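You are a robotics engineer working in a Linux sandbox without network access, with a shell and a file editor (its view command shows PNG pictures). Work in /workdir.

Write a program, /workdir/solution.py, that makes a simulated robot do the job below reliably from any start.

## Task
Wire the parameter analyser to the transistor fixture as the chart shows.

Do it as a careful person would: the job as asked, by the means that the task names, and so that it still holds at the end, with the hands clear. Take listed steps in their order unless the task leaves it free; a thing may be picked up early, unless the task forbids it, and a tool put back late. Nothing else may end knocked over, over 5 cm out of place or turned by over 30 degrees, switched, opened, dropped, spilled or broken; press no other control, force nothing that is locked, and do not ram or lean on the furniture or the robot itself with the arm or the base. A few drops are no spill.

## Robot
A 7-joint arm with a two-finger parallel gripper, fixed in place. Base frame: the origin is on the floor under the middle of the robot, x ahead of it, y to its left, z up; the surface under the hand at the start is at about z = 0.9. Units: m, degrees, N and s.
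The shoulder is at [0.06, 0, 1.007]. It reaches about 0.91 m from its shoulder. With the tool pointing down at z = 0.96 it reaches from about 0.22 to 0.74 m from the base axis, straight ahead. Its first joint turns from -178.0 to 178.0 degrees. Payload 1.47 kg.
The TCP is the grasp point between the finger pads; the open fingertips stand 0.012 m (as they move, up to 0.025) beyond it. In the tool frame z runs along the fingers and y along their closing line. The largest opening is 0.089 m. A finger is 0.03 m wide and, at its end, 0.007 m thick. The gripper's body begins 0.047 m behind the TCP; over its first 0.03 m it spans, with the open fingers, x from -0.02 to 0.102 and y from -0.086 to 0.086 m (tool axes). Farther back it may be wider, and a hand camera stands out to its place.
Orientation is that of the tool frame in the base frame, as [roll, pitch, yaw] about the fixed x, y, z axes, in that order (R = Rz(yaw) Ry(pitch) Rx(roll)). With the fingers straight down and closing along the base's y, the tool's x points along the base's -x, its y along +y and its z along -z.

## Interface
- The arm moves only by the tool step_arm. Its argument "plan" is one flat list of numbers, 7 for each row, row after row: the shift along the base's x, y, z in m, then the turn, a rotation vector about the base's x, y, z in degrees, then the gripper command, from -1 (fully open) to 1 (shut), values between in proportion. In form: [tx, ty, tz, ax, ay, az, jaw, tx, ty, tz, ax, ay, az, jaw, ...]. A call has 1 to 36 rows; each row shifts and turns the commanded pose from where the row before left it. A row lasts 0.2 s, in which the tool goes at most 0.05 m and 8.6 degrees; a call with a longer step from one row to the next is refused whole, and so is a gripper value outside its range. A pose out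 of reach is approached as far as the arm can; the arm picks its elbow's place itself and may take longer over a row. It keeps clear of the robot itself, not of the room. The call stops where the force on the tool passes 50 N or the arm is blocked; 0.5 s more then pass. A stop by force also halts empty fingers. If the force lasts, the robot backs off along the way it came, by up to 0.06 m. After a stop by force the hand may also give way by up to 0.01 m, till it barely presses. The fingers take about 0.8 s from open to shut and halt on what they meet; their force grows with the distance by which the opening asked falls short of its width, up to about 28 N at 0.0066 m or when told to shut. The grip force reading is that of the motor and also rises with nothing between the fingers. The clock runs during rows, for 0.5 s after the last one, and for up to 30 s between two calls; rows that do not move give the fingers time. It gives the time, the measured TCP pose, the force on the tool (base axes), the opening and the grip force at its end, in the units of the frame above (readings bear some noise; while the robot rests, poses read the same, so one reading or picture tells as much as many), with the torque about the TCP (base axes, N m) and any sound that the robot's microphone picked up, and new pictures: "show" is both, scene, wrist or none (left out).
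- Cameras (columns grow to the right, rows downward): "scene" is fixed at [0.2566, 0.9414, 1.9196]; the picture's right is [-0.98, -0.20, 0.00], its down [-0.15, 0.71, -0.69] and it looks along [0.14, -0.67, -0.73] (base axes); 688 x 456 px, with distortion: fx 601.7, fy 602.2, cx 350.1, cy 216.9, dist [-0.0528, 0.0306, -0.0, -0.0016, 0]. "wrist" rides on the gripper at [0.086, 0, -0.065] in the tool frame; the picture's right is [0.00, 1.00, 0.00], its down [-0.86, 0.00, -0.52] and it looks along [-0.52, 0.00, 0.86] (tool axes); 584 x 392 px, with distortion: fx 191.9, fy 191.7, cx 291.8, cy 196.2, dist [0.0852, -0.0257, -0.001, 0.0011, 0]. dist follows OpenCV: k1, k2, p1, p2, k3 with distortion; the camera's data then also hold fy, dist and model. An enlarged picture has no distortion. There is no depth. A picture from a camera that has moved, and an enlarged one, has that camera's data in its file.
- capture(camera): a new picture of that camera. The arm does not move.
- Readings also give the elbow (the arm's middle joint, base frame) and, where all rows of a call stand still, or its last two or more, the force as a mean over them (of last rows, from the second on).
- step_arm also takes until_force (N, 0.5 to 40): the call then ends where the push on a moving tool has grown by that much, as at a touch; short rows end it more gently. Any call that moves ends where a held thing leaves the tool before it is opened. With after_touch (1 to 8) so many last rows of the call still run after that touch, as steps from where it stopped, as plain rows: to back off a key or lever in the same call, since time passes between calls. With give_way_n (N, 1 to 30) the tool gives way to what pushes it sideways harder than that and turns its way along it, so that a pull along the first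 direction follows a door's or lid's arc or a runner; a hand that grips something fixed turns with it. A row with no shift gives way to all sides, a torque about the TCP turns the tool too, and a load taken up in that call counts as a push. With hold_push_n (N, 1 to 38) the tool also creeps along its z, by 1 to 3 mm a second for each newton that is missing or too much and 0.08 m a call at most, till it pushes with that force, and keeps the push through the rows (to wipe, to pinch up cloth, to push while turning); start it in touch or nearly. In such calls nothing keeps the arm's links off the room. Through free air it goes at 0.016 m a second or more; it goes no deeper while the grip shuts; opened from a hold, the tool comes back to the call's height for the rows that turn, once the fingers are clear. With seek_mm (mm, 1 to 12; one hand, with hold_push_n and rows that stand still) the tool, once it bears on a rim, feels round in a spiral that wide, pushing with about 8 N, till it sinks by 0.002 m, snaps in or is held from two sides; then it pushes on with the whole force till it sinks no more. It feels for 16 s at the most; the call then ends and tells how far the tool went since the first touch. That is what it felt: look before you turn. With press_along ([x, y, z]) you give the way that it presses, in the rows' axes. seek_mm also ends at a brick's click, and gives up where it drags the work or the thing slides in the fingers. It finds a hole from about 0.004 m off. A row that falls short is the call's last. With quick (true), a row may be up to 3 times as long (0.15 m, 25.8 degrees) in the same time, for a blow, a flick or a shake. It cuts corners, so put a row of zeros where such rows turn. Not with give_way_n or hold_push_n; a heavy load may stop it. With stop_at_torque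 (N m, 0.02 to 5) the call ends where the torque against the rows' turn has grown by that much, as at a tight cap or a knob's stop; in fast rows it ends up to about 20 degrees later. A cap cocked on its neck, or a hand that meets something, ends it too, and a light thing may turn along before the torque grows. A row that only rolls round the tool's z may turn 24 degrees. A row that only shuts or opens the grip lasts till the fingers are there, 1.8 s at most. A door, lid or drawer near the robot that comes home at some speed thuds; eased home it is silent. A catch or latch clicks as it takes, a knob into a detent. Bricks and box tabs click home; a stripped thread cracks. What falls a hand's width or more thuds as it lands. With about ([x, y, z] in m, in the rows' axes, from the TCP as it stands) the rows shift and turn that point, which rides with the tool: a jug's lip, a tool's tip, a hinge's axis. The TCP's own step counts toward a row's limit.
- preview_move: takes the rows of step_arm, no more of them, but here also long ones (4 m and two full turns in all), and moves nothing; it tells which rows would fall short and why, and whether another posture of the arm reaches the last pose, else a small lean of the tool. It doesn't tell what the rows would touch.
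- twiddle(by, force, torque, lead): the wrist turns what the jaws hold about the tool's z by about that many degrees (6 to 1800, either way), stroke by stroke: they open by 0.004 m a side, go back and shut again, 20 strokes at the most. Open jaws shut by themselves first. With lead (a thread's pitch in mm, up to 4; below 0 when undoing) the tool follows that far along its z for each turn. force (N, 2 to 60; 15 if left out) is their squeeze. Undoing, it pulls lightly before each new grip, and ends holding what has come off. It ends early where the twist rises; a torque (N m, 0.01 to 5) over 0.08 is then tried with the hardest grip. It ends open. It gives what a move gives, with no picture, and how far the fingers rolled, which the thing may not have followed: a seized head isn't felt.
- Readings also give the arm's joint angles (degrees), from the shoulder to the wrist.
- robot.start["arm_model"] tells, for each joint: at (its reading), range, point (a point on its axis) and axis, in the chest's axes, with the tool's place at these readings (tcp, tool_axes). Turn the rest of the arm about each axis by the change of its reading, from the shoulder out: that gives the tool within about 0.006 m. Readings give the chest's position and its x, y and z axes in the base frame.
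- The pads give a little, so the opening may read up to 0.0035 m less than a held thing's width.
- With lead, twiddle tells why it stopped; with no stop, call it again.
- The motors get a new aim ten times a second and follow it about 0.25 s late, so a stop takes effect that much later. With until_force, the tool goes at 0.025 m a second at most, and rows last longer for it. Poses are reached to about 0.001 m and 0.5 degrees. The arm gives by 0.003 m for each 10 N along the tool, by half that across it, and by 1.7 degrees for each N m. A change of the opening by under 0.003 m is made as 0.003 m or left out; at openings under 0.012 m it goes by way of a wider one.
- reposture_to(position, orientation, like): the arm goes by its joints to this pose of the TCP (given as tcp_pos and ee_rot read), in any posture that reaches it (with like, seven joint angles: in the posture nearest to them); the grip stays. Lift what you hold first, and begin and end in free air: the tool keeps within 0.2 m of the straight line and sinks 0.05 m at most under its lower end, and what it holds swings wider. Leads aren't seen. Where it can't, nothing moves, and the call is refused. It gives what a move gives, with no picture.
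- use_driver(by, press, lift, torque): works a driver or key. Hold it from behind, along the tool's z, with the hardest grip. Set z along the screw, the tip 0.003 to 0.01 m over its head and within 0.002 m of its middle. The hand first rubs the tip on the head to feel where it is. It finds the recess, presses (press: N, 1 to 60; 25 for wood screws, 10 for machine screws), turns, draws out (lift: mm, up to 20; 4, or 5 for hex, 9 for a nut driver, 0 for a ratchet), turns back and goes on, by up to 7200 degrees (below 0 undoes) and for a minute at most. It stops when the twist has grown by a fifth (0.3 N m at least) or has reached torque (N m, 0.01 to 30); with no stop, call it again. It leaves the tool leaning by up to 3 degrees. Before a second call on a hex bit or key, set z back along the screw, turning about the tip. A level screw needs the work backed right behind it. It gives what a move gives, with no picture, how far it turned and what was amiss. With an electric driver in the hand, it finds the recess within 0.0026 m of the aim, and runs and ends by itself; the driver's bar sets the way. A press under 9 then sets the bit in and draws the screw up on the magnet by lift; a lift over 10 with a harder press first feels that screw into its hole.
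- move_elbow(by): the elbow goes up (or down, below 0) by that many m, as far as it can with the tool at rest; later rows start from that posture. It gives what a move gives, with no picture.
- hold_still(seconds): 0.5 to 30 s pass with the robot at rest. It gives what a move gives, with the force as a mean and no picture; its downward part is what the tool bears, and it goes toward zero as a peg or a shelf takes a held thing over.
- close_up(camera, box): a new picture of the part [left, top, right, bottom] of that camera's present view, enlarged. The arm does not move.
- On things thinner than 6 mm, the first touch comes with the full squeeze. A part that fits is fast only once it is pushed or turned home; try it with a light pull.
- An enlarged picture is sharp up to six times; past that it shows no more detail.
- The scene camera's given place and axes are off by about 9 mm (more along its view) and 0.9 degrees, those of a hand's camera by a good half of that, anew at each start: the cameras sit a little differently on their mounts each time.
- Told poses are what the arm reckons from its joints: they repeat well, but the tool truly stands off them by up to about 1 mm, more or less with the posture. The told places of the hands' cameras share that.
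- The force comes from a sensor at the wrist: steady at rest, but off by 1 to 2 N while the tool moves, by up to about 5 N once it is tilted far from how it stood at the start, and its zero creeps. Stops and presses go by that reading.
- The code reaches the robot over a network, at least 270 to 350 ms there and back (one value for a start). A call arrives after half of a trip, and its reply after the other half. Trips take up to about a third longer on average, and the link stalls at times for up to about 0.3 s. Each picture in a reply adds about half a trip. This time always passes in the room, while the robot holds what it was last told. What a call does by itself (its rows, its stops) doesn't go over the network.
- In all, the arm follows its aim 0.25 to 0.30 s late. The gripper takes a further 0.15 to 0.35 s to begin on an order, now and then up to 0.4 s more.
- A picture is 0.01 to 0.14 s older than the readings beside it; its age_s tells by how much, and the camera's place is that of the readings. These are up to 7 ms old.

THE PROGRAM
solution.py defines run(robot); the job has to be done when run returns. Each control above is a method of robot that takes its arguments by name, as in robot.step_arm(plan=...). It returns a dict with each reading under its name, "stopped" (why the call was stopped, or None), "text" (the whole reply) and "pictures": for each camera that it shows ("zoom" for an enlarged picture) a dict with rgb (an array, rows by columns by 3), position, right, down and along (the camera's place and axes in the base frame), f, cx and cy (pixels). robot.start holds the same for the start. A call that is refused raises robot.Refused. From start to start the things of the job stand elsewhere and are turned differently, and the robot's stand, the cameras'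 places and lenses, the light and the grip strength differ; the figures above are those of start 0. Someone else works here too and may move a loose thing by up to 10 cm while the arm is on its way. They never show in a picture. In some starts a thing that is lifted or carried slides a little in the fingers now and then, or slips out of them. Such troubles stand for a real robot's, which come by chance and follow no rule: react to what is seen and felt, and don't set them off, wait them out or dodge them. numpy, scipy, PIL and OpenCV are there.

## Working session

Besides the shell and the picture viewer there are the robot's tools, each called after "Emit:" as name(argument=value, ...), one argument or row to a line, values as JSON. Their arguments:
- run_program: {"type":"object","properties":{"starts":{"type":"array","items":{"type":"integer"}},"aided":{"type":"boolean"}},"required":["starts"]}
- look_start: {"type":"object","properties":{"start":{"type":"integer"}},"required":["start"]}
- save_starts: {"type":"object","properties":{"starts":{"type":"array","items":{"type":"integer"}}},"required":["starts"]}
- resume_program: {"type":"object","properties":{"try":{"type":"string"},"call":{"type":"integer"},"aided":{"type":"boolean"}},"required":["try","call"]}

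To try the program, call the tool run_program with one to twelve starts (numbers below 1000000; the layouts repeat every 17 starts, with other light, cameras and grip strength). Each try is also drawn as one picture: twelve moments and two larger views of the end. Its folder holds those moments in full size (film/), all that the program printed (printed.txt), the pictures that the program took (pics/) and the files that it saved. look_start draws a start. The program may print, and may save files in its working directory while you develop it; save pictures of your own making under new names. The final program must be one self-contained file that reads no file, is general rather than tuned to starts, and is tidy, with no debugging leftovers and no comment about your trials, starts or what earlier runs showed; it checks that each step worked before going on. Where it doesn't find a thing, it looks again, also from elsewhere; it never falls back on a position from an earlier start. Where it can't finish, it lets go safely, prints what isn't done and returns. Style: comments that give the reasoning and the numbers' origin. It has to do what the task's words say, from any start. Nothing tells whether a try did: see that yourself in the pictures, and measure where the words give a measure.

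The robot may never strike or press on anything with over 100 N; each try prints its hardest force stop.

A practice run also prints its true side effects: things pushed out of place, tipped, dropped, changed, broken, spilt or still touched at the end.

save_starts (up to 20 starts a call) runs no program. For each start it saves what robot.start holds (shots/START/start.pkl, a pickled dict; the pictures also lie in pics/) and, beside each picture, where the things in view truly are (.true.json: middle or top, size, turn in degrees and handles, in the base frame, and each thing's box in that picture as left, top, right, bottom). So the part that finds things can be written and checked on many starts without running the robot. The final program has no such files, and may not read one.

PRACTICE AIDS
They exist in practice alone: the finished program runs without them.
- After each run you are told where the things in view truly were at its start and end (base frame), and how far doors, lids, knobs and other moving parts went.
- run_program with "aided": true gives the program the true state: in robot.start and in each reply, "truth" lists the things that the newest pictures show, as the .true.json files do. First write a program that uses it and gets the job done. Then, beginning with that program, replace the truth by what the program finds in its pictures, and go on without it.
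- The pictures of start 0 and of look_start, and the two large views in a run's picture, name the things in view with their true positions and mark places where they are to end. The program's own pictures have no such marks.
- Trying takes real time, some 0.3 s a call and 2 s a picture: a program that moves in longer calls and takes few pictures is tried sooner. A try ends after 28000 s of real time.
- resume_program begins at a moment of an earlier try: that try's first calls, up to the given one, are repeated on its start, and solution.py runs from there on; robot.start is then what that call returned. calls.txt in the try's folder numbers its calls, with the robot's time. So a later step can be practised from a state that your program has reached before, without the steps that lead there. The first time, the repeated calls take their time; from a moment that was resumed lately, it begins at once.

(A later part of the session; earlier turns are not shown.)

```bash
cd /workdir && cat src/a_geometry.py src/c_boxes.py src/j_main.py src/dev.py
```

```text
"""Wire the parameter analyser to the transistor fixture as the wiring chart shows."""
from itertools import combinations, islice, product

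import cv2
import numpy as np
from scipy import ndimage
from scipy.optimize import least_squares
from scipy.spatial.transform import Rotation

UP = np.array([0.0, 0.0, 1.0])
MAX_OPENING = 0.089


class Trouble(Exception):
    """A step did not work; the text says which."""


# ---------------------------------------------------------------- geometry

def heading(azimuth):
    """The level unit vector at this azimuth (degrees from the base's x)."""
    return np.array([np.cos(np.radians(azimuth)), np.sin(np.radians(azimuth)), 0.0])


def azimuth_of(vector):
    return float(np.degrees(np.arctan2(vector[1], vector[0])))


def wrap(angle):
    return (angle + 180.0) % 360.0 - 180.0


def turn(axis, angle):
    return Rotation.from_rotvec(np.asarray(axis, float) * angle, degrees=True).as_matrix()


def lean(azimuth, tilt):
    """Tool axes with the camera's side toward the azimuth and the fingers tilted that way."""
    a, t = heading(azimuth), np.radians(tilt)
    z = a * np.sin(t) - UP * np.cos(t)
    x = a * np.cos(t) + UP * np.sin(t)
    return np.column_stack([x, np.cross(z, x), z])


def stations(first, last, most_turn, most_shift=np.inf):
    """Poses (place, axes) evenly spread over the straight way from one pose to another, ending with that."""
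    shift, rotation = last[0] - first[0], Rotation.from_matrix(last[1] @ first[1].T).as_rotvec(degrees=True)
    count = int(max(np.linalg.norm(shift) / most_shift, np.linalg.norm(rotation) / most_turn)) + 1
    return [(first[0] + share * shift, turn(rotation, share) @ first[1]) for share in np.arange(1, count + 1) / count]


def level_grid(centre, azimuth, half_length, half_width, cell):
    """Points of a level patch, laid out as seen from above with the azimuth at the top."""
    rows, columns = (int(round(h / cell)) for h in (half_length, half_width))
    ahead = -cell * np.arange(-rows, rows + 1)[:, None, None]
    left = -cell * np.arange(-columns, columns + 1)[None, :, None]
    return centre + ahead * heading(azimuth) + left * heading(azimuth + 90)


def grid_point(grid, row, column):
    return grid[0, 0] + row * (grid[1, 0] - grid[0, 0]) + column * (grid[0, 1] - grid[0, 0])


def peak(score):
    """Row, column (to a part of a cell, by a parabola) and value of a map's highest point."""
    i, j = np.unravel_index(np.argmax(score), score.shape)

    def offset(line, k):
        if not 0 < k < len(line) - 1:
            return 0.0
        bend = line[k - 1] - 2 * line[k] + line[k + 1]
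        return 0.5 * (line[k - 1] - line[k + 1]) / bend if bend < 0 else 0.0

    return i + offset(score[:, j], i), j + offset(score[i], j), float(score[i, j])


def correlate(image, template, mask=None):
    """Normalised correlation; flat places, where it is undefined, count as no match."""
    score = cv2.matchTemplate(np.float32(image), np.float32(template), cv2.TM_CCOEFF_NORMED,
                              mask=None if mask is None else np.float32(mask))
    return np.where(np.abs(np.nan_to_num(score, nan=9.0)) <= 1.001, score, 0.0)


# ---------------------------------------------------------------- cameras

# The hand camera's place and axes (right, down, along) in the tool frame, from the data sheet.
CAMERA_PLACE = np.array([0.0861, 0.0, -0.0655])
CAMERA_SQUINT = 31.12
CAMERA_AXES = turn([0, 1, 0], -CAMERA_SQUINT) @ turn(UP, 90)


class View:
    """A picture with its camera. mount is the true camera's shift and turn from the told one."""

    def __init__(self, picture, mount=np.zeros(6)):
        self.picture = picture
        self.rgb = picture["rgb"]
        self.focal = np.array([picture["f"], picture.get("fy", picture["f"])])
        self.middle = np.array([picture["cx"], picture["cy"]])
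        self.dist = np.array(picture.get("dist", np.zeros(5)), float)
        told = np.column_stack([picture["right"], picture["down"], picture["along"]])
        told = Rotation.from_matrix(told).as_matrix()
        self.place = picture["position"] + told @ mount[:3]
        self.axes = told @ Rotation.from_rotvec(mount[3:]).as_matrix()
        # The told camera pose is steadier than the TCP reading, so it serves as the tool's pose.
        self.tool_axes = told @ CAMERA_AXES.T
        self.tcp = picture["position"] - self.tool_axes @ CAMERA_PLACE

    def project(self, points):
        local = (np.asarray(points) - self.place) @ self.axes
        depth = np.maximum(local[..., 2], 1e-6)
        x, y = local[..., 0] / depth, local[..., 1] / depth
        k1, k2, p1, p2, _ = self.dist
        r2 = x * x + y * y
        scale = 1 + k1 * r2 + k2 * r2 * r2
        bent = np.stack([x * scale + 2 * p1 * x * y + p2 * (r2 + 2 * x * x),
                         y * scale + p1 * (r2 + 2 * y * y) + 2 * p2 * x * y], -1)
        # Beyond the picture's corners the distortion polynomial folds back.
        return np.where((r2 < 3.2)[..., None], bent * self.focal + self.middle, -1000.0)

    def sample(self, points):
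        """The colours seen at a grid of points, and which of them lie in the picture."""
        pixels = np.float32(self.project(points))
        limit = np.array(self.rgb.shape[1::-1]) - 2
        colours = cv2.remap(self.rgb, pixels[..., 0], pixels[..., 1], cv2.INTER_CUBIC,
                            borderMode=cv2.BORDER_REPLICATE)
        return np.float32(colours), ((pixels >= 1) & (pixels <= limit)).all(-1)


# ---------------------------------------------------------------- the two boxes

# Sizes of the apparatus, measured from pictures: seven sockets in a row on each box's top.
SOCKETS = 7
PITCH = 0.038
SOCKET_RADIUS = 0.0083
BOX_HALF_WIDTH, BOX_FRONT, BOX_BACK = 0.148, 0.049, 0.098
ANALYSER_HEIGHT, FIXTURE_HEIGHT = 0.070, 0.055
PORTRAIT_CELL = 0.0005


class Box:
    """pose: the middle socket's x, y, z, the azimuth of the box's back, and the row's slope."""

    def __init__(self, name, height, pose):
        self.name, self.height, self.pose = name, height, np.array(pose, float)
        # A picture of its top and its place as first found, and the colour in each of its sockets.
        self.portrait = self.home = None
        self.plugged = {}

    @property
    def centre(self):
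        return self.pose[:3]

    @property
    def azimuth(self):
        return self.pose[3]

    def point(self, back, left, pose=None):
        """A point of the top, given from the middle socket."""
        pose = self.pose if pose is None else pose
        back, left = np.asarray(back)[..., None], np.asarray(left)[..., None]
        return pose[:3] + back * heading(pose[3]) + left * (heading(pose[3] + 90) + pose[4] * UP)

    def socket(self, index, pose=None):
        """Sockets count from the left as the robot sees them."""
        return self.point(0.0, (SOCKETS // 2 - np.asarray(index)) * PITCH, pose)

    def socket_name(self, index):
        return f"the {self.name}'s socket {index + 1} from the left"

    def local(self, points):
        """Back, left and height over the top."""
        axes = np.column_stack([heading(self.azimuth), heading(self.azimuth + 90), UP])
        return (points - self.centre) @ axes

    def outside(self, points):
        """Level distance from the box's outline, below 0 within it."""
        local = self.local(points)
        along = np.maximum(local[..., 0] - BOX_BACK, -BOX_FRONT - local[..., 0])
        across = np.abs(local[..., 1]) - BOX_HALF_WIDTH
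        return np.where((along > 0) & (across > 0), np.hypot(along, across), np.maximum(along, across))

    def corners(self):
        return self.point(np.array([-BOX_FRONT, -BOX_FRONT, BOX_BACK, BOX_BACK]),
                          np.array([1, -1, -1, 1]) * BOX_HALF_WIDTH)

    def grey(self, colours):
        """The lettering is black on the analyser and white on the fixture; coloured leads fade from this."""
        return colours.max(-1) if self.name == "analyser" else colours.min(-1)

    def top_grid(self, pose, margin, cell):
        """The top without its rounded edge, in whole cells of all the sizes in use, plus a margin."""
        return level_grid(self.point(0.024, 0.0, pose), pose[3], 0.072 + margin, 0.144 + margin, cell)

    def match(self, view, cell, reach, turns):
        """The pose, within reach and these turns, at which a view best shows the portrait's lettering."""
        def lettering(colours):
            grey = self.grey(colours)
            return cv2.GaussianBlur(grey, (0, 0), 0.7) - cv2.GaussianBlur(grey, (0, 0), 0.008 / cell)

        size = self.top_grid(self.pose, 0.0, cell).shape[1::-1]
        template = lettering(cv2.resize(self.portrait, size, interpolation=cv2.INTER_AREA))
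        # Only the lettering's own places count, so that plugs and cords on the top do little harm.
        mask = ndimage.maximum_filter(np.abs(template) > 0.4 * np.abs(template).max(), int(0.006 / cell) + 1)
        fits = []
        for angle in turns:
            grid = self.top_grid(self.pose + [0, 0, 0, angle, 0], reach, cell)
            row, column, score = peak(correlate(lettering(view.sample(grid)[0]), template, mask))
            fits.append((*grid_point(grid, row + size[1] // 2, column + size[0] // 2), self.azimuth + angle, score))
        fits = np.array(fits)
        best, _, score = peak(fits[:, 4:])
        x, y, z, azimuth = (np.interp(best, np.arange(len(fits)), fits[:, k]) for k in range(4))
        return np.r_[[x, y, z] - 0.024 * heading(azimuth), azimuth, self.pose[4]], score


def socket_scores(colours, cell):
    """How much each cell of a level patch looks like the middle of a socket's dark disc."""
    reach = int(round(1.5 * SOCKET_RADIUS / cell))
    radius = cell * np.hypot(*np.mgrid[-reach:reach + 1, -reach:reach + 1])
    template = np.clip((radius - SOCKET_RADIUS) / max(cell, 0.0005), -1, 1)
    # The middle is left out: the hole's bright rim lies there.
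    mask = (radius > 0.5 * SOCKET_RADIUS) & (radius < 1.5 * SOCKET_RADIUS)
    return np.pad(correlate(colours.max(-1), template, mask), reach)


def spot_socket(view, guess, reach):
    """The socket within reach of the guess, on the level of the guess, and how well it matches."""
    half = reach + 1.5 * SOCKET_RADIUS
    grid = level_grid(guess, 0, half, half, 0.0004)
    colours, seen = view.sample(grid)
    if not seen.all():
        return guess, 0.0
    row, column, score = peak(socket_scores(colours, 0.0004))
    return grid_point(grid, row, column), score


def find_socket_rows(view, level):
    """Rows of seven evenly spaced discs: (end to end sockets, mean colour of the top) each."""
    cell = 0.0012
    grid = level_grid(np.r_[view.place[:2], level], 0, 0.55, 0.55, cell)
    colours, seen = view.sample(grid)
    score = socket_scores(colours, cell) * seen
    spots = np.argwhere((score == ndimage.maximum_filter(score, 11)) & (score > 0.55))
    lenient = ndimage.maximum_filter(score, 3)
    found = []
    for first in spots:
        span = np.linalg.norm(spots - first, axis=1) * cell / (PITCH * (SOCKETS - 1))
        for last in spots[np.abs(span - 1) < 0.12]:
            cells = np.rint(np.linspace(first, last, SOCKETS)).astype(int)
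            scores = np.sort(lenient[tuple(cells.T)])
            # Glare or a cord may spoil one socket of the row.
            if scores[1] > 0.5:
                found.append((scores.mean(), cells))
    rows = []
    for _, cells in sorted(found, key=lambda item: -item[0]):
        points = grid[tuple(cells.T)]
        if all(np.linalg.norm(points[3] - other[3]) > 5 * PITCH for other, _ in rows):
            between = (cells[1:] + cells[:-1]) // 2
            rows.append((points, np.median(colours[tuple(between.T)], axis=0)))
    return rows[:2]


def boxes_in(view, table):
    """The analyser and the fixture as one picture from above places them, or None."""
    rows = find_socket_rows(view, table + (ANALYSER_HEIGHT + FIXTURE_HEIGHT) / 2)
    if len(rows) < 2:
        return None
    # The fixture is the blue box, the analyser the pale one.
    rows.sort(key=lambda row: row[1][2] / row[1].sum())
    boxes = []
    for (points, _), name, height in zip(rows, ("analyser", "fixture"), (ANALYSER_HEIGHT, FIXTURE_HEIGHT)):
        along = points[-1] - points[0]
        # The known length of the row gives its distance from the camera.
        centre = view.place + (points.mean(0) - view.place) * PITCH * (SOCKETS - 1) / np.linalg.norm(along)
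        back = np.cross(UP, along)
        boxes.append(Box(name, height, [*centre, azimuth_of(back * np.sign(back @ centre)), 0.0]))
    return boxes


def sightings_in(view, boxes, reach):
    """(picture, box number, socket number, pixel) of the bare sockets that a view shows well."""
    found = []
    for number, box in enumerate(boxes):
        for index in range(SOCKETS):
            point, score = spot_socket(view, box.socket(index), reach)
            if score > 0.8:
                found.append((view.picture, number, index, view.project(point)))
    return found


def adjust(sightings, boxes, mount, free_mount):
    """Fit the boxes' poses, and the camera's mount if asked, to the sightings; gives the mount."""
    groups = {}
    for picture, number, index, pixel in sightings:
        groups.setdefault((id(picture), number), (picture, number, []))[2].append((index, *pixel))
    groups = [(picture, number, np.array(rows)) for picture, number, rows in groups.values()]
    start = np.r_[mount, boxes[0].pose, boxes[1].pose]
    # Loose priors, so that whatever the sightings leave open stays as it was. The mount is told
    # to about 5 mm and half a degree.
    spread = np.r_[np.repeat([0.005, 0.01], 3) * (1 if free_mount else 1e-4), [0.1, 0.1, 0.01, 20, 0.02] * 2]

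    def errors(change):
        values = start + change * spread
        parts = [change]
        for picture, number, rows in groups:
            view = View(picture, values[:6])
            points = boxes[number].socket(rows[:, 0], values[6 + 5 * number:11 + 5 * number])
            # In units of a milliradian, which is about what a sighting is good to.
            parts.append(((view.project(points) - rows[:, 1:]) / view.focal * 1000).ravel())
        return np.concatenate(parts)

    values = start + least_squares(errors, np.zeros(16), loss="soft_l1", f_scale=2.0).x * spread
    boxes[0].pose, boxes[1].pose = values[6:11], values[11:16]
    return values[:6]


# ---------------------------------------------------------------- the job

def wire_as_charted(worker):
    """Do the job; gives the connections (colour, box, socket) that are still open."""
    worker.survey()
    chart = read_chart(worker)
    log('CHART', chart)
    ends = [(colour, box, index) for colour, *sockets in chart for box, index in zip(worker.boxes, sockets)]
    on_top = worker.layering()
    worker.free_leads(ends)
    for _ in range(3):
        worker.wire(worker.in_order(ends, on_top))
        worker.overlook()
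        for box in worker.boxes:
            for index in worker.inspect(box):
                del box.plugged[index]
        still_open = [(colour, box, index) for colour, box, index in ends if index not in box.plugged]
        if not still_open:
            break
    return still_open


def run(robot):
    worker = Freer(Arm(robot))
    try:
        missing = [f"the {colour} lead is not in {box.socket_name(index)}"
                   for colour, box, index in wire_as_charted(worker)] + worker.faults
    except (Trouble, robot.Refused) as trouble:
        missing = [f"the wiring is unfinished, because {trouble}"]
    worker.withdraw()
    worker.go_over()
    print("Not done: " + "; ".join(missing) if missing else "All seven leads are wired as the chart shows.")


# ---- dev only
_LOG = open('log.txt', 'w')
def log(*a):
    print(*a, file=_LOG, flush=True)
_CALLS = [0]
class _Proxy:
    def __init__(s, robot): s.r = robot; s.start = robot.start; s.Refused = robot.Refused
    def __getattr__(s, name):
        f = getattr(s.r, name)
        def call(**kw):
            _CALLS[0] += 1
            try: r = f(**kw)
            except s.r.Refused as e:
                log('   .', _CALLS[0], name, 'REFUSED', e); raise
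            if 'tcp_pos' in r and name not in ('capture', 'close_up'):
                extra=[l for l in r['text'].split('\n') if l.split(':')[0] not in ('t','tcp_pos','ee_rot','wrist_force','moment','gripper_width','grip_force','joint angles','elbow','chest position','chest axes','mean force') and 'joints allow' not in l and not l.startswith('stopped') and 'picture' not in l]
                log('   .', _CALLS[0], name[:4], r['t'], r['tcp_pos'], 'F', r['wrist_force'], 'w', r['gripper_width'], 'q', [int(v) for v in r['joint angles']], (r['stopped'] or '')[:60], *extra, '[pic]' if r.get('pictures') else '')
            else: log('   .', _CALLS[0], name, kw.get('camera'))
            return r
        return call
np.set_printoptions(precision=4, suppress=True, linewidth=200)
def scene_zoom(w, point, half=150):
    v = View(w.arm.robot.start['pictures']['scene']); u = v.project(point); H, W = v.rgb.shape[:2]; hv = half * H / W
    x = np.clip(u[0], half, W - half); y = np.clip(u[1], hv, H - hv)
    w.arm.robot.close_up(camera='scene', box=[int(x - half), int(y - hv), int(x + half), int(y + hv)])
```

```bash
cd /workdir && cat src/e_plugs.py | sed -n 1,120p; cat lg.py; cat m4.py; cat m5.py; ls; ls runs 2>/dev/null | tail -5
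```

```text
# ---------------------------------------------------------------- finding plugs

# A plug along its pin, from its middle: the relief's end, the body's two ends, the pin's tip.
RELIEF_END, BODY_REAR, BODY_FRONT, PIN_TIP = -0.026, -0.0155, 0.0135, 0.028
PLUG_WIDTH, CORD_WIDTH = 0.013, 0.0036
# Hues (degrees) of the insulation, with the grey table as white, and how far each may stray.
HUES = {"red": (2, 13), "orange": (25, 13), "yellow": (52, 16), "green": (137, 35), "blue": (212, 25)}
COLOURS = (*HUES, "black", "white")


class Plug:
    """A plug that lies flat: its middle, the azimuth of its pin, and how well it matched."""

    def __init__(self, colour, centre, azimuth, score):
        self.colour, self.centre, self.azimuth, self.score = colour, centre, azimuth, score

    def point(self, along):
        return self.centre + along * heading(self.azimuth)

    def top(self):
        """Points of its upper side, for keeping the fingers off it."""
        across = heading(self.azimuth + 90) * PLUG_WIDTH / 2
        body = [self.point(along) + side * across
                for along in np.linspace(BODY_REAR, BODY_FRONT, 7) for side in (-1, 0, 1)]
        ends = [self.point(along) for along in (RELIEF_END, -0.021, 0.02, PIN_TIP)]
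        return np.vstack([np.array(body) + UP * PLUG_WIDTH / 2, np.array(ends) + UP * 0.003])


def hue_and_chroma(tone):
    """These two stay as they are under a white highlight."""
    x = tone[..., 0] - (tone[..., 1] + tone[..., 2]) / 2
    y = (tone[..., 1] - tone[..., 2]) * np.sqrt(3) / 2
    return np.degrees(np.arctan2(y, x)), np.hypot(x, y)


def ramp(values, zero_at, one_at):
    return np.clip((values - zero_at) / (one_at - zero_at), 0, 1)


class Patch:
    """A level patch as seen from above, pieced from views; tone is the colour over the table's."""

    def __init__(self, views, grid, hidden):
        self.grid = grid
        self.cell = float(np.linalg.norm(grid[0, 1] - grid[0, 0]))
        self.azimuth = azimuth_of(grid[0, 0] - grid[1, 0])
        self.tone = np.ones(grid.shape, np.float32)
        self.seen = np.zeros(grid.shape[:2], bool)
        for view in views:
            colours, seen = view.sample(grid)
            seen &= ~hidden(view, grid)
            if seen.sum() > 100:
                # Each picture has its own exposure. The table is most of its lighter half.
                light = colours[seen & (colours.sum(-1) >= np.median(colours[seen].sum(-1)))]
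                self.tone[seen] = colours[seen] / np.percentile(light, 30, axis=0)
                self.seen |= seen
        # The table's own shading and glare: a median over 5 cm, more than any plug covers.
        coarse = cv2.resize(self.tone, None, fx=self.cell / 0.004, fy=self.cell / 0.004, interpolation=cv2.INTER_AREA)
        coarse = cv2.medianBlur(np.uint8(np.clip(coarse * 150, 0, 255)), 13)
        self.ground = cv2.resize(np.float32(coarse) / 150, grid.shape[1::-1], interpolation=cv2.INTER_LINEAR)

    def on_bench(self, margin):
        """The cells that keep this far from the floor, which is warmer in colour than the table,
        and from large dark things. Patches under 6 cm across are leads."""
        light = self.ground.mean(-1)
        other = (self.ground[..., 0] - self.ground[..., 2] > 0.07 * light) | (light < 0.6)
        other = ndimage.minimum_filter(other, 2 * int(0.03 / self.cell) + 1)
        return ~ndimage.maximum_filter(other, 2 * int((0.03 + margin) / self.cell) + 1)

    def cells(self, points):
        """The rows and the columns of these points."""
        return np.array([(self.grid[0, 0] - points) @ heading(self.azimuth + way) / self.cell for way in (0, 90)])

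    def at(self, values, points):
        """The values of a map over this patch at these points."""
        return ndimage.map_coordinates(np.float32(values), self.cells(points).reshape(2, -1), order=1,
                                       mode="nearest").reshape(np.shape(points)[:-1])

    def paint(self, colour):
        """How much each cell has this colour: 1 on a lead, 0 on the table."""
        tone = cv2.GaussianBlur(self.tone, (0, 0), max(0.0005 / self.cell, 0.5))
        hue, chroma = hue_and_chroma(tone)
        saturation = chroma / tone.max(-1).clip(0.45)
        grey = ramp(saturation, 0.3, 0.18)
        if colour in HUES:
            middle, spread = HUES[colour]
            amount = ramp(np.abs(wrap(hue - middle)), spread, 0.6 * spread) * ramp(saturation, 0.15, 0.38)
        elif colour == "black":
            # Black gives 0.3 of the table's light and a shadow 0.6; from afar, blur lightens a cord.
            dark = 0.55 if self.cell > 0.001 else 0.38
            amount = grey * ramp(tone.mean(-1) / self.ground.mean(-1).clip(0.6), dark + 0.23, dark)
        else:
            # White is only a seventh lighter than the table and a little warmer; the shadow
            # round it counts against the surroundings and so helps.
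            step = tone - self.ground
            amount = grey * np.clip((step.mean(-1) + step[..., 0] - step[..., 2] - 0.04) / 0.18, -0.1, 1)
        return np.float32(amount * self.seen)

    def anything(self):
        """How much each cell is covered by a lead of whatever colour."""
        return np.max([self.paint(colour) for colour in COLOURS], axis=0)

    def foreign(self, colour):
        """The points that are covered by leads of other colours."""
        own = ndimage.maximum_filter(self.paint(colour) > 0.2, 2 * int(0.001 / self.cell) + 1)
        return self.grid[(self.anything() > 0.7) & ~own]

    def shows_pin(self, plug):
        """Whether a thin line stands out ahead of a plug; shadows and glare have none."""
        profile = self.at(self.tone.mean(-1), level_grid(plug.point(0.021), plug.azimuth, 0.005, 0.007, 0.0005)).mean(0)
        return np.abs(2 * profile[8:-8] - profile[5:-11] - profile[11:-5]).max() > 0.1


def plug_filter(cell, angle, blur):
    """Weights that sum to about 1 on a plug's paint; angle is the pin's, from the patch's top."""
    reach = int(0.044 / cell)
    down, right = cell * np.mgrid[-reach:reach + 1, -reach:reach + 1]
    c, s = np.cos(np.radians(angle)), np.sin(np.radians(angle))
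    along, aside = -down * c - right * s, np.abs(down * s - right * c)
    half = PLUG_WIDTH / 2
import sys,re
run,s=int(sys.argv[1]),sys.argv[2]
a=int(sys.argv[3]) if len(sys.argv)>3 else 0; b=int(sys.argv[4]) if len(sys.argv)>4 else 10**9
skip=sys.argv[5].split(',') if len(sys.argv)>5 else []
n=0; last=None; rep=[]
for l in open(f'/workdir/runs/{run:03d}_start{s}/log.txt'):
    l=l.rstrip().replace('np.float64','').replace('array','')
    if l.startswith('   .'):
        n=int(l.split()[1])
        if 'calls' in skip and a<=n<=b: print(l[:170])
        continue
    if a<=n<=b and l.split()[0] not in skip and l.split()[0] not in ('strain','mount'):
        print(n,re.sub(r'(\d\.\d{3})\d+',r'\1',re.sub(r' +',' ',l))[:260])
import sys,glob,re
from PIL import Image,ImageDraw
run=int(sys.argv[1]); starts=sys.argv[2].split(',')
W,H=500,336
im=Image.new('RGB',(W*4,H*((len(starts)+1)//2)))
for k,s in enumerate(starts):
    z=sorted(glob.glob(f'runs/{run:03d}_start{s}/pics/*_zoom.png'),key=lambda f:int(re.search(r'(\d+)_zoom',f).group(1)))
    for j,f in enumerate((z[-4],z[-1])):
        p=Image.open(f).convert('RGB').resize((W,H)); ImageDraw.Draw(p).text((4,4),s,fill='yellow')
        im.paste(p,(W*(2*(k%2)+j),H*(k//2)))
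im.save(sys.argv[3])
import sys,glob,re,json,numpy as np
from PIL import Image,ImageDraw
def picmap(run,s):
    d=f'runs/{run:03d}_start{s}'
    files=sorted([f for f in glob.glob(d+'/pics/*.png')],key=lambda f:int(re.search(r'/(\d+)_[a-z]+.png',f).group(1)))
    calls=[int(l.split()[1]) for l in open(d+'/log.txt') if l.startswith('   .') and ('capture' in l or 'close_up' in l or '[pic]' in l)]
    files=files[-len(calls):]
    return dict(zip(calls,files))
if __name__=='__main__':
    items=[a.split(':') for a in sys.argv[2:]]
    W,H=400,400
    im=Image.new('RGB',(W*4,H*((len(items)+3)//4)))
    for k,(run,s,c) in enumerate(items):
        m=picmap(int(run),s); f=m[int(c)]
        p=Image.open(f).convert('RGB').crop((242,140,342,240)).resize((W,H),Image.BICUBIC); ImageDraw.Draw(p).text((4,4),f'{s} {c}',fill='yellow')
        im.paste(p,(W*(k%4),H*(k//4)))
    im.save(sys.argv[1])
__pycache__
ba1.py
bak
dv.py
e_cord.py
e_free.py
e_lift.py
e_main.py
e_nudge.py
e_pad.py
e_peel.py
e_res.py
e_step.py
e_survey.py
e_tip.py
e_under.py
e_x.py
e_y.py
exp1.py
exp2.py
exp3.py
exp4.py
exp5.py
ih.py
k2.py
kin.py
lg.py
lib.py
m1.py
m2.py
m3.py
m4.py
m5.py
mk.sh
mont.py
old_f_work.py
old_g_free_prop.py
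old_h_free_one.py
old_h_free_two.py
pics
pu.py
runs
shots
sk.py
sm.py
solution.py
src
start0
strip.py
t1.py
t10.py
t11.py
t12.py
t13.py
t14.py
t15.py
t16.py
t17.py
t18.py
t19.py
t2.py
t20.py
t21.py
t22.py
t23.py
t24.py
t25.py
t26.py
t27.py
t28.py
t29.py
t3.py
t30.py
t31.py
t32.py
t33.py
t34.py
t35.py
t36.py
t37.py
t38.py
t39.py
t4.py
t40.py
t41.py
t42.py
t43.py
t44.py
t45.py
t46.py
t5.py
t50.py
t51.py
t52.py
t53.py
t54.py
t6.py
t7.py
t8.py
t9.py
t_find.py
unused.py
v
058_start184
058_start187
058_start197
058_start198
058_start214
```

```bash
cd /workdir && cat sk.py; for a in "180 yellow analyser" "197 yellow analyser" "170 orange fixture" "187 green analyser" "168 blue analyser"; do set -- $a; echo "#### $a"; python3 sk.py 58 $1 "$2 $3" | grep -E "=====|touch|push|pressed|depth|pluck|swept|tip" | cut -c1-250; done
```

```text
import sys,re
run,s,key=int(sys.argv[1]),sys.argv[2],sys.argv[3]
on=False;n=0
for l in open(f'runs/{run:03d}_start{s}/log.txt'):
    l=l.rstrip()
    if l.startswith('   .'):
        n=int(l.split()[1])
        if on and 'heard' in l: print('      ',n,re.search('heard[^ ]* *[a-z]*',l).group(0))
        continue
    if l.startswith('====='): on=key in l
    if on and l.split()[0] not in ('rough','close','others','strain','stands'): print(n,re.sub(r'(\d\.\d{3})\d+',r'\1',re.sub(' +',' ',l))[:300])
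#### 180 yellow analyser
421 ===== yellow analyser 4
441 ===== yellow analyser 4
460 ===== yellow analyser 4
472 tip [16.021 0. 45.259 ] way 0
484 touch -0.9
500 push jammed 1.9:2(1) 2.1:5(2) S 3.3:4(7) 3.3:8(3) 3.4:12(2) 3.4:15(2) R 4.6:12(5) 4.7:15(0)
522 ===== yellow analyser 4
545 ===== yellow analyser 4
559 tip [13.127 -0. 48.107] way 0
571 touch -2.1
582 push missed -0.7:3(1) -0.2:6(2) S 2.1:1(0)
593 push missed -1.6:3(1) -1.3:6(1) S -0.7:6(3)
609 push jammed -0.9:3(0) -1.0:6(1) S 2.8:1(1) 2.8:3(0) 2.8:6(1) 2.7:9(1) 2.6:12(3) 2.7:16(3)
631 ===== yellow analyser 4
650 ===== yellow analyser 4
664 tip [14.682 0. 46.752] way 0
676 touch -0.7
699 push stuck -0.9:3(1) 1.5:4(2) S 5.8:0(2) 6.0:4(3) 6.1:6(3) 6.2:9(3) 6.7:11(3) 6.9:13(2) R 7.7:12(1) 7.9:14(1) 7.8:18(2) 8.1:20(2) 9.8:21(2) 9.8:23(2) 10.2:26(3)
705 plucked [-0.1 0. -0.3]
709 touch 0.5
730 push seated 0.7:1(1) 1.6:4(1) S 7.7:6(1) 7.9:9(1) 8.3:10(1) 8.6:13(2) 8.9:15(2) R 10.0:15(2) 10.4:16(2) 10.5:19(1) 11.9:20(2) 12.1:23(2) 14.5:23(2)
731 pressed 0.1 [2.9 0.8 1.1]
732 depth 16.4
#### 197 yellow analyser
365 ===== yellow analyser 4
384 ===== yellow analyser 4
403 ===== yellow analyser 4
415 tip [13.927 -0. 50.801] way 0
427 touch 1.7
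451 push seated 1.4:2(1) 1.6:6(3) S 5.8:1(1) 5.6:3(0) 5.6:5(1) 8.3:5(1) 8.6:8(1) 8.8:10(1) 9.2:13(2) 9.5:14(2) R 10.6:13(2) 10.5:16(1) 10.6:19(2) 10.9:21(2) 12.0:22(2) 13.3:23(1)
452 pressed 0.2 [-0.6 0.6 0.9]
453 depth 13.6
#### 170 orange fixture
555 ===== orange fixture 0
567 tip [13.209 0. 50.129] way 0
579 touch 0.3
600 push seated 2.5:2(3) 3.4:4(3) 4.3:6(2) 4.9:8(1) 7.8:6(1) 8.2:11(3) 8.9:13(2) 9.2:15(1) R 10.0:15(3) 10.1:16(1) 10.2:20(3) 11.8:21(2) 12.2:22(1) 13.1:26(1)
601 pressed 0.2 [0.8 2.1 0.9]
602 depth 13.3
#### 187 green analyser
666 ===== green analyser 3
678 tip [12.696 -0. 50.066] way 0
690 touch -0.7
708 push stuck 4.7:0(1) 5.8:3(0) 7.8:4(1) 8.6:6(2) 9.1:8(1) 9.9:10(1) 10.8:12(1) 11.4:15(2) R 12.1:14(2) 12.2:16(1) 12.2:19(1)
714 plucked [ 0.2 0.5 -1.4]
718 touch 2.5
737 push seated 1.2:2(1) 1.1:5(2) S 8.3:-0(2) 8.4:2(1) 8.6:6(2) 9.4:8(3) 10.3:9(1) 11.1:11(1) 11.6:13(2) 12.2:15(1) R 12.7:14(1)
738 pressed -0.2 [2.6 2.9 2.1]
739 depth 12.8
745 plucked snappop [ 0.5 0.6 -1.5]
749 touch 2.1
752 swept stopped in row 4: the force on the tool changed by as much as was asked; the commanded pose now lies on the row's line, as far along as the tool got
774 push stuck 0.2:2(0) 0.3:4(1) S 7.6:-1(1) 7.9:2(2) 8.0:5(4) 9.2:7(2) 9.6:8(2) 10.6:10(1) 11.0:12(1) 11.1:15(3) R 11.8:14(1) 11.9:16(2) 12.2:20(2) 12.4:22(1)
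780 plucked [ 0.7 0.6 -1.1]
784 touch 1.5
787 swept stopped in row 13: the force on the tool changed by as much as was asked; the commanded pose now lies on the row's line, as far along as the tool got
805 push seated 4.2:0(1) 6.4:2(1) 7.5:3(1) 8.4:5(1) 9.4:8(2) 10.0:9(1) 10.8:12(1) 11.9:12(2) 12.0:16(1) R 12.4:16(3) 13.7:17(2)
806 pressed -0.2 [3.2 1.8 1.1]
807 depth 13.5
#### 168 blue analyser
720 ===== blue analyser 2
732 tip [12.355 0. 51.085] way 0
744 touch 0.6
766 push seated -1.7:2(2) 1.0:3(1) 1.2:6(2) S 5.8:5(11) 5.8:8(6) 5.8:11(5) 6.0:13(3) 6.5:15(3) R 8.2:12(3) 8.2:16(2) 8.3:17(2) 10.1:20(2) 10.2:22(2) 10.9:23(2)
767 pressed 0.0 [4. 1.4 0.9]
768 depth 13.9
```

```bash
cd /workdir && cat t53.py; python3 t53.py 58 | cut -c1-200; python3 t53.py 56 | cut -c1-200; ls runs/058_start180; cat runs/058_start180/printed.txt | cut -c1-400 | head -40
```

```text
import glob,re,sys
import numpy as np
run=int(sys.argv[1]); D=[]
for f in sorted(glob.glob(f'runs/{run:03d}_start*/log.txt')):
    seq=[]; ds=[]; cur=''
    def flush():
        if len([x for x in seq if x[0]=='t'])>2 or any('P!' in x for x in seq): print('  ',f.split('/')[1][9:],cur,' '.join(seq))
    for l in open(f):
        w=l.split()
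        if l.startswith('====='): flush(); seq=[]; cur=' '.join(w[1:])
        if l.startswith('touch'): seq.append('t'+w[1])
        if l.startswith('push'):
            v=re.findall(r'(-?[\d.]+):(-?\d+)',l); F=float(v[-1][1]); seq.append(w[1][:2]+('S' if ' S ' in l else '')+f'({v[-1][0]}:{v[-1][1]})')
        if l.startswith('depth'): ds.append(float(w[1])); D.append((float(w[1]),F)); seq.append('d'+w[1])
        if l.startswith('plucked') and 'pop' in l: seq.append('P!')
    flush(); print(f.split('/')[1],sorted(ds))
D=np.array(D); print(np.percentile(D[:,0],[0,1,5,25,50,75,95,100]),np.percentile(D[:,1],[0,5,50,95,100]))
058_start163 [14.1, 14.1, 14.2, 14.2, 14.2, 14.3, 14.3, 14.4, 14.4, 14.4, 14.5, 14.5, 14.6, 14.7]
   167  tanalyser tanalyser tanalyser
058_start167 [13.7, 13.9, 13.9, 14.0, 14.1, 14.2, 14.3, 14.3, 14.3, 14.4, 14.4, 14.8, 15.0, 15.1]
   168 orange fixture 0 t-0.2 seS(10.1:20) d12.4 P! t1.6 seS(9.9:10) d14.2
058_start168 [12.4, 13.9, 14.1, 14.1, 14.2, 14.2, 14.2, 14.2, 14.5, 14.6, 14.7, 15.1, 15.7, 17.7]
058_start169 [14.0, 14.2, 14.2, 14.3, 14.3, 14.4, 14.4, 14.4, 14.4, 14.5, 14.6, 14.6, 14.7, 17.5]
   170 white analyser 6 t-0.2 se(12.9:23) d13.2 P! t2.3 se(13.0:24) d13.0 P! t2.2 seS(13.1:11) d14.4
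058_start170 [13.0, 13.2, 13.3, 13.8, 14.1, 14.2, 14.2, 14.2, 14.2, 14.2, 14.4, 14.4, 14.4, 14.6, 14.7, 14.8]
058_start180 [13.9, 13.9, 14.1, 14.1, 14.1, 14.1, 14.1, 14.2, 14.2, 14.2, 14.2, 14.3, 14.3, 16.4]
058_start181 [13.8, 14.2, 14.3, 14.3, 14.3, 14.4, 14.5, 14.5, 14.6, 14.6, 14.7, 14.7, 14.8, 14.9]
058_start184 [14.1, 14.2, 14.2, 14.3, 14.3, 14.3, 14.4, 14.4, 14.4, 14.5, 14.5, 14.7, 14.7, 14.9]
   187 orange fixture 0 t-0.5 st(12.4:29) t1.9 se(12.8:21) d10.7 P! t-0.4 se(14.3:13) d14.1
   187 green analyser 3 t-0.7 st(12.2:19) t2.5 seS(12.7:14) d12.8 P! t2.1 stS(12.4:22) t1.5 se(13.7:17) d13.5
058_start187 [10.7, 12.8, 13.5, 13.9, 14.0, 14.1, 14.2, 14.2, 14.3, 14.3, 14.4, 14.4, 14.4, 14.4, 14.4, 16.4]
   197 orange analyser 1 t-0.6 stS(12.2:21) t1.8 st(12.4:19) t1.6 se(14.3:9) d14.4
058_start197 [13.6, 14.2, 14.2, 14.2, 14.3, 14.3, 14.3, 14.3, 14.4, 14.4, 14.4, 14.4, 14.7, 14.9]
058_start198 [13.9, 14.1, 14.1, 14.2, 14.3, 14.3, 14.3, 14.4, 14.4, 14.4, 14.5, 14.7, 14.7, 14.7]
   214 red fixture 2 t-0.9 se(12.9:18) d12.8 P! t3.2 seS(14.5:18) d14.3
058_start214 [12.8, 13.8, 13.8, 14.0, 14.1, 14.2, 14.2, 14.3, 14.3, 14.3, 14.4, 14.4, 14.4, 14.4, 14.6]
[10.7   12.688 13.66  14.2   14.3   14.4   14.9   17.7  ] [ 8.  9. 14. 21. 26.]
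056_start143 [13.9, 14.0, 14.0, 14.1, 14.1, 14.2, 14.3, 14.3, 14.4, 14.4, 14.5, 14.6, 14.7, 14.9]
056_start144 [14.1, 14.2, 14.3, 14.3, 14.4, 14.5, 14.5, 14.5, 14.6, 14.7, 14.8, 14.8, 16.1, 16.5]
056_start145 [14.0, 14.0, 14.1, 14.2, 14.2, 14.3, 14.3, 14.3, 14.3, 14.4, 14.4, 14.4, 14.5, 15.5]
056_start146 [13.9, 13.9, 14.0, 14.2, 14.2, 14.2, 14.2, 14.2, 14.3, 14.3, 14.3, 14.4, 14.5, 14.6]
056_start147 [13.9, 14.1, 14.1, 14.1, 14.3, 14.3, 14.3, 14.4, 14.4, 14.5, 14.5, 14.5, 14.8, 14.8]
056_start148 [14.0, 14.2, 14.2, 14.2, 14.3, 14.3, 14.3, 14.4, 14.4, 14.4, 14.5, 14.5, 14.5, 14.6]
056_start149 [14.0, 14.1, 14.1, 14.1, 14.1, 14.2, 14.3, 14.4, 14.4, 14.5, 14.5, 14.5, 14.5, 15.0]
056_start150 [14.0, 14.1, 14.1, 14.1, 14.1, 14.2, 14.2, 14.3, 14.5, 14.6, 14.7, 14.7, 15.0, 15.0]
   151 blue analyser 2 t-0.3 stS(12.1:24) t0.2 st(12.4:27) t0.2 st(12.4:23) t1.2 st(12.0:22) P!
056_start151 [13.9, 13.9, 14.0, 14.0, 14.1, 14.2, 14.3, 14.3, 14.4, 14.4, 14.5, 14.5, 14.5, 15.0, 15.0]
056_start152 [14.2, 14.2, 14.2, 14.2, 14.2, 14.3, 14.3, 14.3, 14.4, 14.5, 14.6, 14.6, 15.5, 15.7]
056_start153 [14.1, 14.1, 14.1, 14.1, 14.2, 14.2, 14.3, 14.3, 14.4, 14.4, 14.4, 14.4, 14.4, 14.8]
056_start154 [13.5, 13.8, 14.0, 14.1, 14.2, 14.2, 14.2, 14.2, 14.2, 14.3, 14.3, 14.5, 14.6, 14.7]
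[13.5   13.868 14.    14.2   14.3   14.5   15.    16.5  ] [ 7.  9. 12. 20. 28.]
calls.txt
film
film.png
log.txt
pics
printed.txt
solution.py
All seven leads are wired as the chart shows.
```

```bash
cd /workdir && python3 sk.py 58 168 "white" | cut -c1-220 | head -150
```

```text
185 ===== white analyser 6
193 take [0.557 0.235 0.9 ] az 88 tilt 50 roll 0 open 0.022 crowding 2.2
195 landed 0.5
197 width 0.012
197 tip [12.389 -0. 51.129] way 0
209 touch -0.4
       222 heard: snap
224 push seated 1.7:2(0) 3.8:4(0) 5.2:4(1) 5.7:6(1) 6.2:8(2) 6.8:10(1) 7.3:12(2) 10.0:11(1)
225 pressed 1.3 [0.8 0.8 0.9]
226 depth 14.2
228 ===== white fixture 4
236 take [ 0.527 -0.450 0.9 ] az -97 tilt 50 roll 0 open 0.022 crowding 0.0
238 landed 0.6
240 width 0.012
240 tip [12.228 0. 51.118] way 0
252 touch -0.3
269 push jammed 0.4:3(0) 0.6:5(1) S 2.7:5(2) 3.3:7(3) 3.1:9(3) 3.2:13(2) 3.1:15(2) R 4.2:13(3) 4.1:16(3)
272 swung [0.1 0. 8.8] 11.1 [1.282 0.228 7.261] [-0.302 0.953 -0. ]
273 swung [-1.4 0.3 9.2] 11.1 [1.439 0.056 7.033] [-0.302 0.953 -0. ]
274 swung [-0.9 0.2 9.4] 11.1 [1.283 0.278 7.117] [-0.302 0.953 -0. ]
275 swung [ 0.2 -0.9 9.5] 11.1 [1.255 0.160 7.031] [-0.302 0.953 -0. ]
276 swung [-4.1 -0.7 9.8] 11.1 [-0.139 -0.522 7.454] [-0.302 0.953 -0. ]
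277 swung [-9. 0.4 10.9] 11.1 [-2.105 -1.044 7.716] [-0.302 0.953 -0. ]
278 swung [-10.8 0. 11.9] 11.1 [-3.510 -1.578 7.973] [-0.302 0.953 -0. ]
290 TROUBLE the plug did not go into the fixture: its pin did not enter
291 ===== white fixture 4
299 relocate to [ 0.455 -0.374 0.9 ] swing 19.499 failures 1
299 take [ 0.530 -0.447 0.9 ] az -125 tilt 30 roll 0 open 0.022 crowding 0.0
301 landed 0.6
303 width 0.017
310 ===== white fixture 4
318 take [ 0.455 -0.378 0.9 ] az -121 tilt 50 roll 0 open 0.022 crowding 0.0
320 landed 0.9
322 width 0.018
322 TROUBLE the fingers did not get hold of the lead
324 ===== white fixture 4
332 relocate to [ 0.521 -0.343 0.9 ] swing 16.500 failures 1
332 take [ 0.455 -0.378 0.9 ] az 58 tilt 50 roll 0 open 0.022 crowding 0.0
334 landed 0.5
336 width 0.018
343 ===== white fixture 4
351 take [ 0.520 -0.349 0.9 ] az -105 tilt 50 roll 0 open 0.022 crowding 8.9
353 landed 0.4
355 width 0.018
355 TROUBLE the fingers did not get hold of the lead
357 ===== white fixture 4
365 relocate to [ 0.466 -0.323 0.9 ] swing 0.0 failures 1
366 take [ 0.52 -0.349 0.9 ] az 75 tilt 30 roll 0 open 0.022 crowding 19.7
368 landed 4.2
370 width 0.018
377 ===== white fixture 4
385 take [ 0.465 -0.324 0.9 ] az -108 tilt 50 roll 0 open 0.022 crowding 0.0
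387 landed 0.5
389 width 0.018
389 TROUBLE the fingers did not get hold of the lead
391 ===== white fixture 4
399 relocate to [ 0.440 -0.376 0.9 ] swing 2.000 failures 1
399 take [ 0.466 -0.324 0.9 ] az 72 tilt 50 roll 0 open 0.022 crowding 0.0
401 landed 1.1
403 width 0.018
410 ===== white fixture 4
418 take [ 0.439 -0.379 0.9 ] az -116 tilt 50 roll 0 open 0.022 crowding 0.0
420 landed 0.5
422 width 0.018
422 TROUBLE the fingers did not get hold of the lead
424 ===== white fixture 4
432 relocate to [ 0.464 -0.269 0.9 ] swing 10.500 failures 1
432 take [ 0.439 -0.379 0.9 ] az 64 tilt 50 roll 0 open 0.022 crowding 0.0
434 landed 1.0
436 width 0.017
443 ===== white fixture 4
451 take [ 0.464 -0.273 0.9 ] az -105 tilt 50 roll 0 open 0.022 crowding 0.0
453 landed 0.5
455 width 0.018
455 TROUBLE the fingers did not get hold of the lead
457 ===== white fixture 4
465 relocate to [ 0.466 -0.332 0.9 ] swing 0.0 failures 1
465 take [ 0.464 -0.273 0.9 ] az 75 tilt 50 roll 0 open 0.022 crowding 0.0
467 landed 0.9
469 width 0.018
476 ===== white fixture 4
484 relocate to [ 0.521 -0.341 0.9 ] swing 3.500 failures 2
489 cord grasp [ 0.450 -0.249 0.9 ] -51.794 46
489 take [ 0.450 -0.249 0.9 ] az -52 tilt 0 roll 0 open 0.013 crowding 0.0
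491 landed 1.3
493 width 0.002
1220 ===== white fixture 4
1228 relocate to [ 0.421 -0.328 0.9 ] swing 29.500 failures 1
1228 take [ 0.475 -0.338 0.9 ] az -135 tilt 50 roll 0 open 0.022 crowding 0.0
1230 landed 0.3
1232 width 0.013
1240 ===== white fixture 4
1248 take [ 0.420 -0.329 0.9 ] az -122 tilt 50 roll 0 open 0.022 crowding 0.0
1250 landed 0.6
1252 width 0.017
1252 TROUBLE the fingers did not get hold of the lead
1254 ===== white fixture 4
1262 relocate to [ 0.377 -0.368 0.9 ] swing 17.999 failures 1
1262 take [ 0.420 -0.329 0.9 ] az 56 tilt 50 roll 0 open 0.022 crowding 0.0
1264 landed 1.1
1266 width 0.017
1273 ===== white fixture 4
1292 cord grasp [ 0.403 -0.299 0.9 ] -76.991 52
1292 take [ 0.403 -0.299 0.9 ] az -77 tilt 0 roll 0 open 0.013 crowding 0.0
1294 landed 1.1
1296 width 0.002
1303 ===== white fixture 4
1311 take [ 0.429 -0.100 0.9 ] az -133 tilt 50 roll 0 open 0.022 crowding 0.0
1313 landed 0.4
1315 width 0.013
1316 flattened 4.3 [-0.7 5.8 12.7]
1317 tip [13.274 0. 51.985] way 0
1328 touch -3.6
1339 push missed -2.8:3(1) -2.8:7(3) S 0.8:1(1)
1350 push missed -2.6:2(1) -2.5:7(4) S -2.5:5(3)
1361 push missed -0.1:2(2) 0.8:4(2) S 0.4:1(0)
1372 TROUBLE the plug did not go into the fixture: its pin did not enter
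1373 ===== white fixture 4
1381 relocate to [ 0.380 -0.131 0.9 ] swing 39.499 failures 1
1382 take [ 0.430 -0.105 0.9 ] az -135 tilt 50 roll 0 open 0.026 crowding 0.0
1384 landed 0.5
1386 width 0.018
1394 ===== white fixture 4
1402 relocate to [ 0.411 -0.171 0.9 ] swing -39.500 failures 0
1403 take [ 0.376 -0.126 0.9 ] az -36 tilt 30 roll 0 open 0.022 crowding 0.0
1405 landed 1.0
1407 width 0.013
1415 ===== white fixture 4
1423 take [ 0.405 -0.170 0.9 ] az -43 tilt 50 roll 0 open 0.022 crowding 0.0
1425 landed 0.5
1427 width 0.013
1428 flattened 1.9 [0. 2.4 2.9]
1429 tip [ 9.813 0. 51.39 ] way 0
1442 touch -1.1
1453 push missed -2.9:3(2) -2.8:7(4) S 0.7:1(1)
1464 push missed -2.7:3(1) -2.4:6(2) S -2.4:5(3)
1475 push missed -0.2:2(2) 0.9:6(2) S 0.9:3(3)
1488 TROUBLE the plug did not go into the fixture: its pin did not enter
1489 ===== white fixture 4
1497 relocate to [ 0.468 -0.180 0.9 ] swing -11.999 failures 1
1497 take [ 0.415 -0.164 0.9 ] az -64 tilt 50 roll 0 open 0.022 crowding 0.0
1499 landed 0.7
1501 width 0.013
1508 ===== white fixture 4
1516 take [ 0.465 -0.192 0.9 ] az -41 tilt 50 roll 0 open 0.022 crowding 0.0
1518 landed 0.4
1520 width 0.017
1520 TROUBLE the fingers did not get hold of the lead
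1522 ===== white fixture 4
1530 relocate to [ 0.500 -0.236 0.9 ] swing -34.999 failures 1
```

```bash
cd /workdir && python3 sk.py 58 168 "white" | cut -c1-220 | sed -n '150,260p' | grep -E "touch|push|TROUBLE|width|flatt"; python3 lg.py 58 168 1325 1365 calls | grep capture; python3 lg.py 58 168 248 272 calls | grep capture;  python3 lg.py 58 168 1438 1470 calls | grep capture
```

```text
1534 width 0.017
1554 width 0.013
1555 flattened 1.7 [-5.8 5.2 12.7]
1569 touch -3.4
   . 1328 capture wrist
   . 1331 capture wrist
   . 1337 capture wrist
   . 1342 capture wrist
   . 1348 capture wrist
   . 1353 capture wrist
   . 1359 capture wrist
   . 252 capture wrist
   . 255 capture wrist
   . 261 capture wrist
   . 270 capture wrist
   . 1442 capture wrist
   . 1445 capture wrist
   . 1451 capture wrist
   . 1456 capture wrist
   . 1462 capture wrist
   . 1467 capture wrist
```

```bash
cd /workdir && python3 m5.py v/a168.png 58:168:252 58:168:255 58:168:261 58:168:270 58:168:1328 58:168:1331 58:168:1337 58:168:1359 58:168:1442 58:168:1445 58:168:1451 58:168:1467
```

```text
(no output)
```

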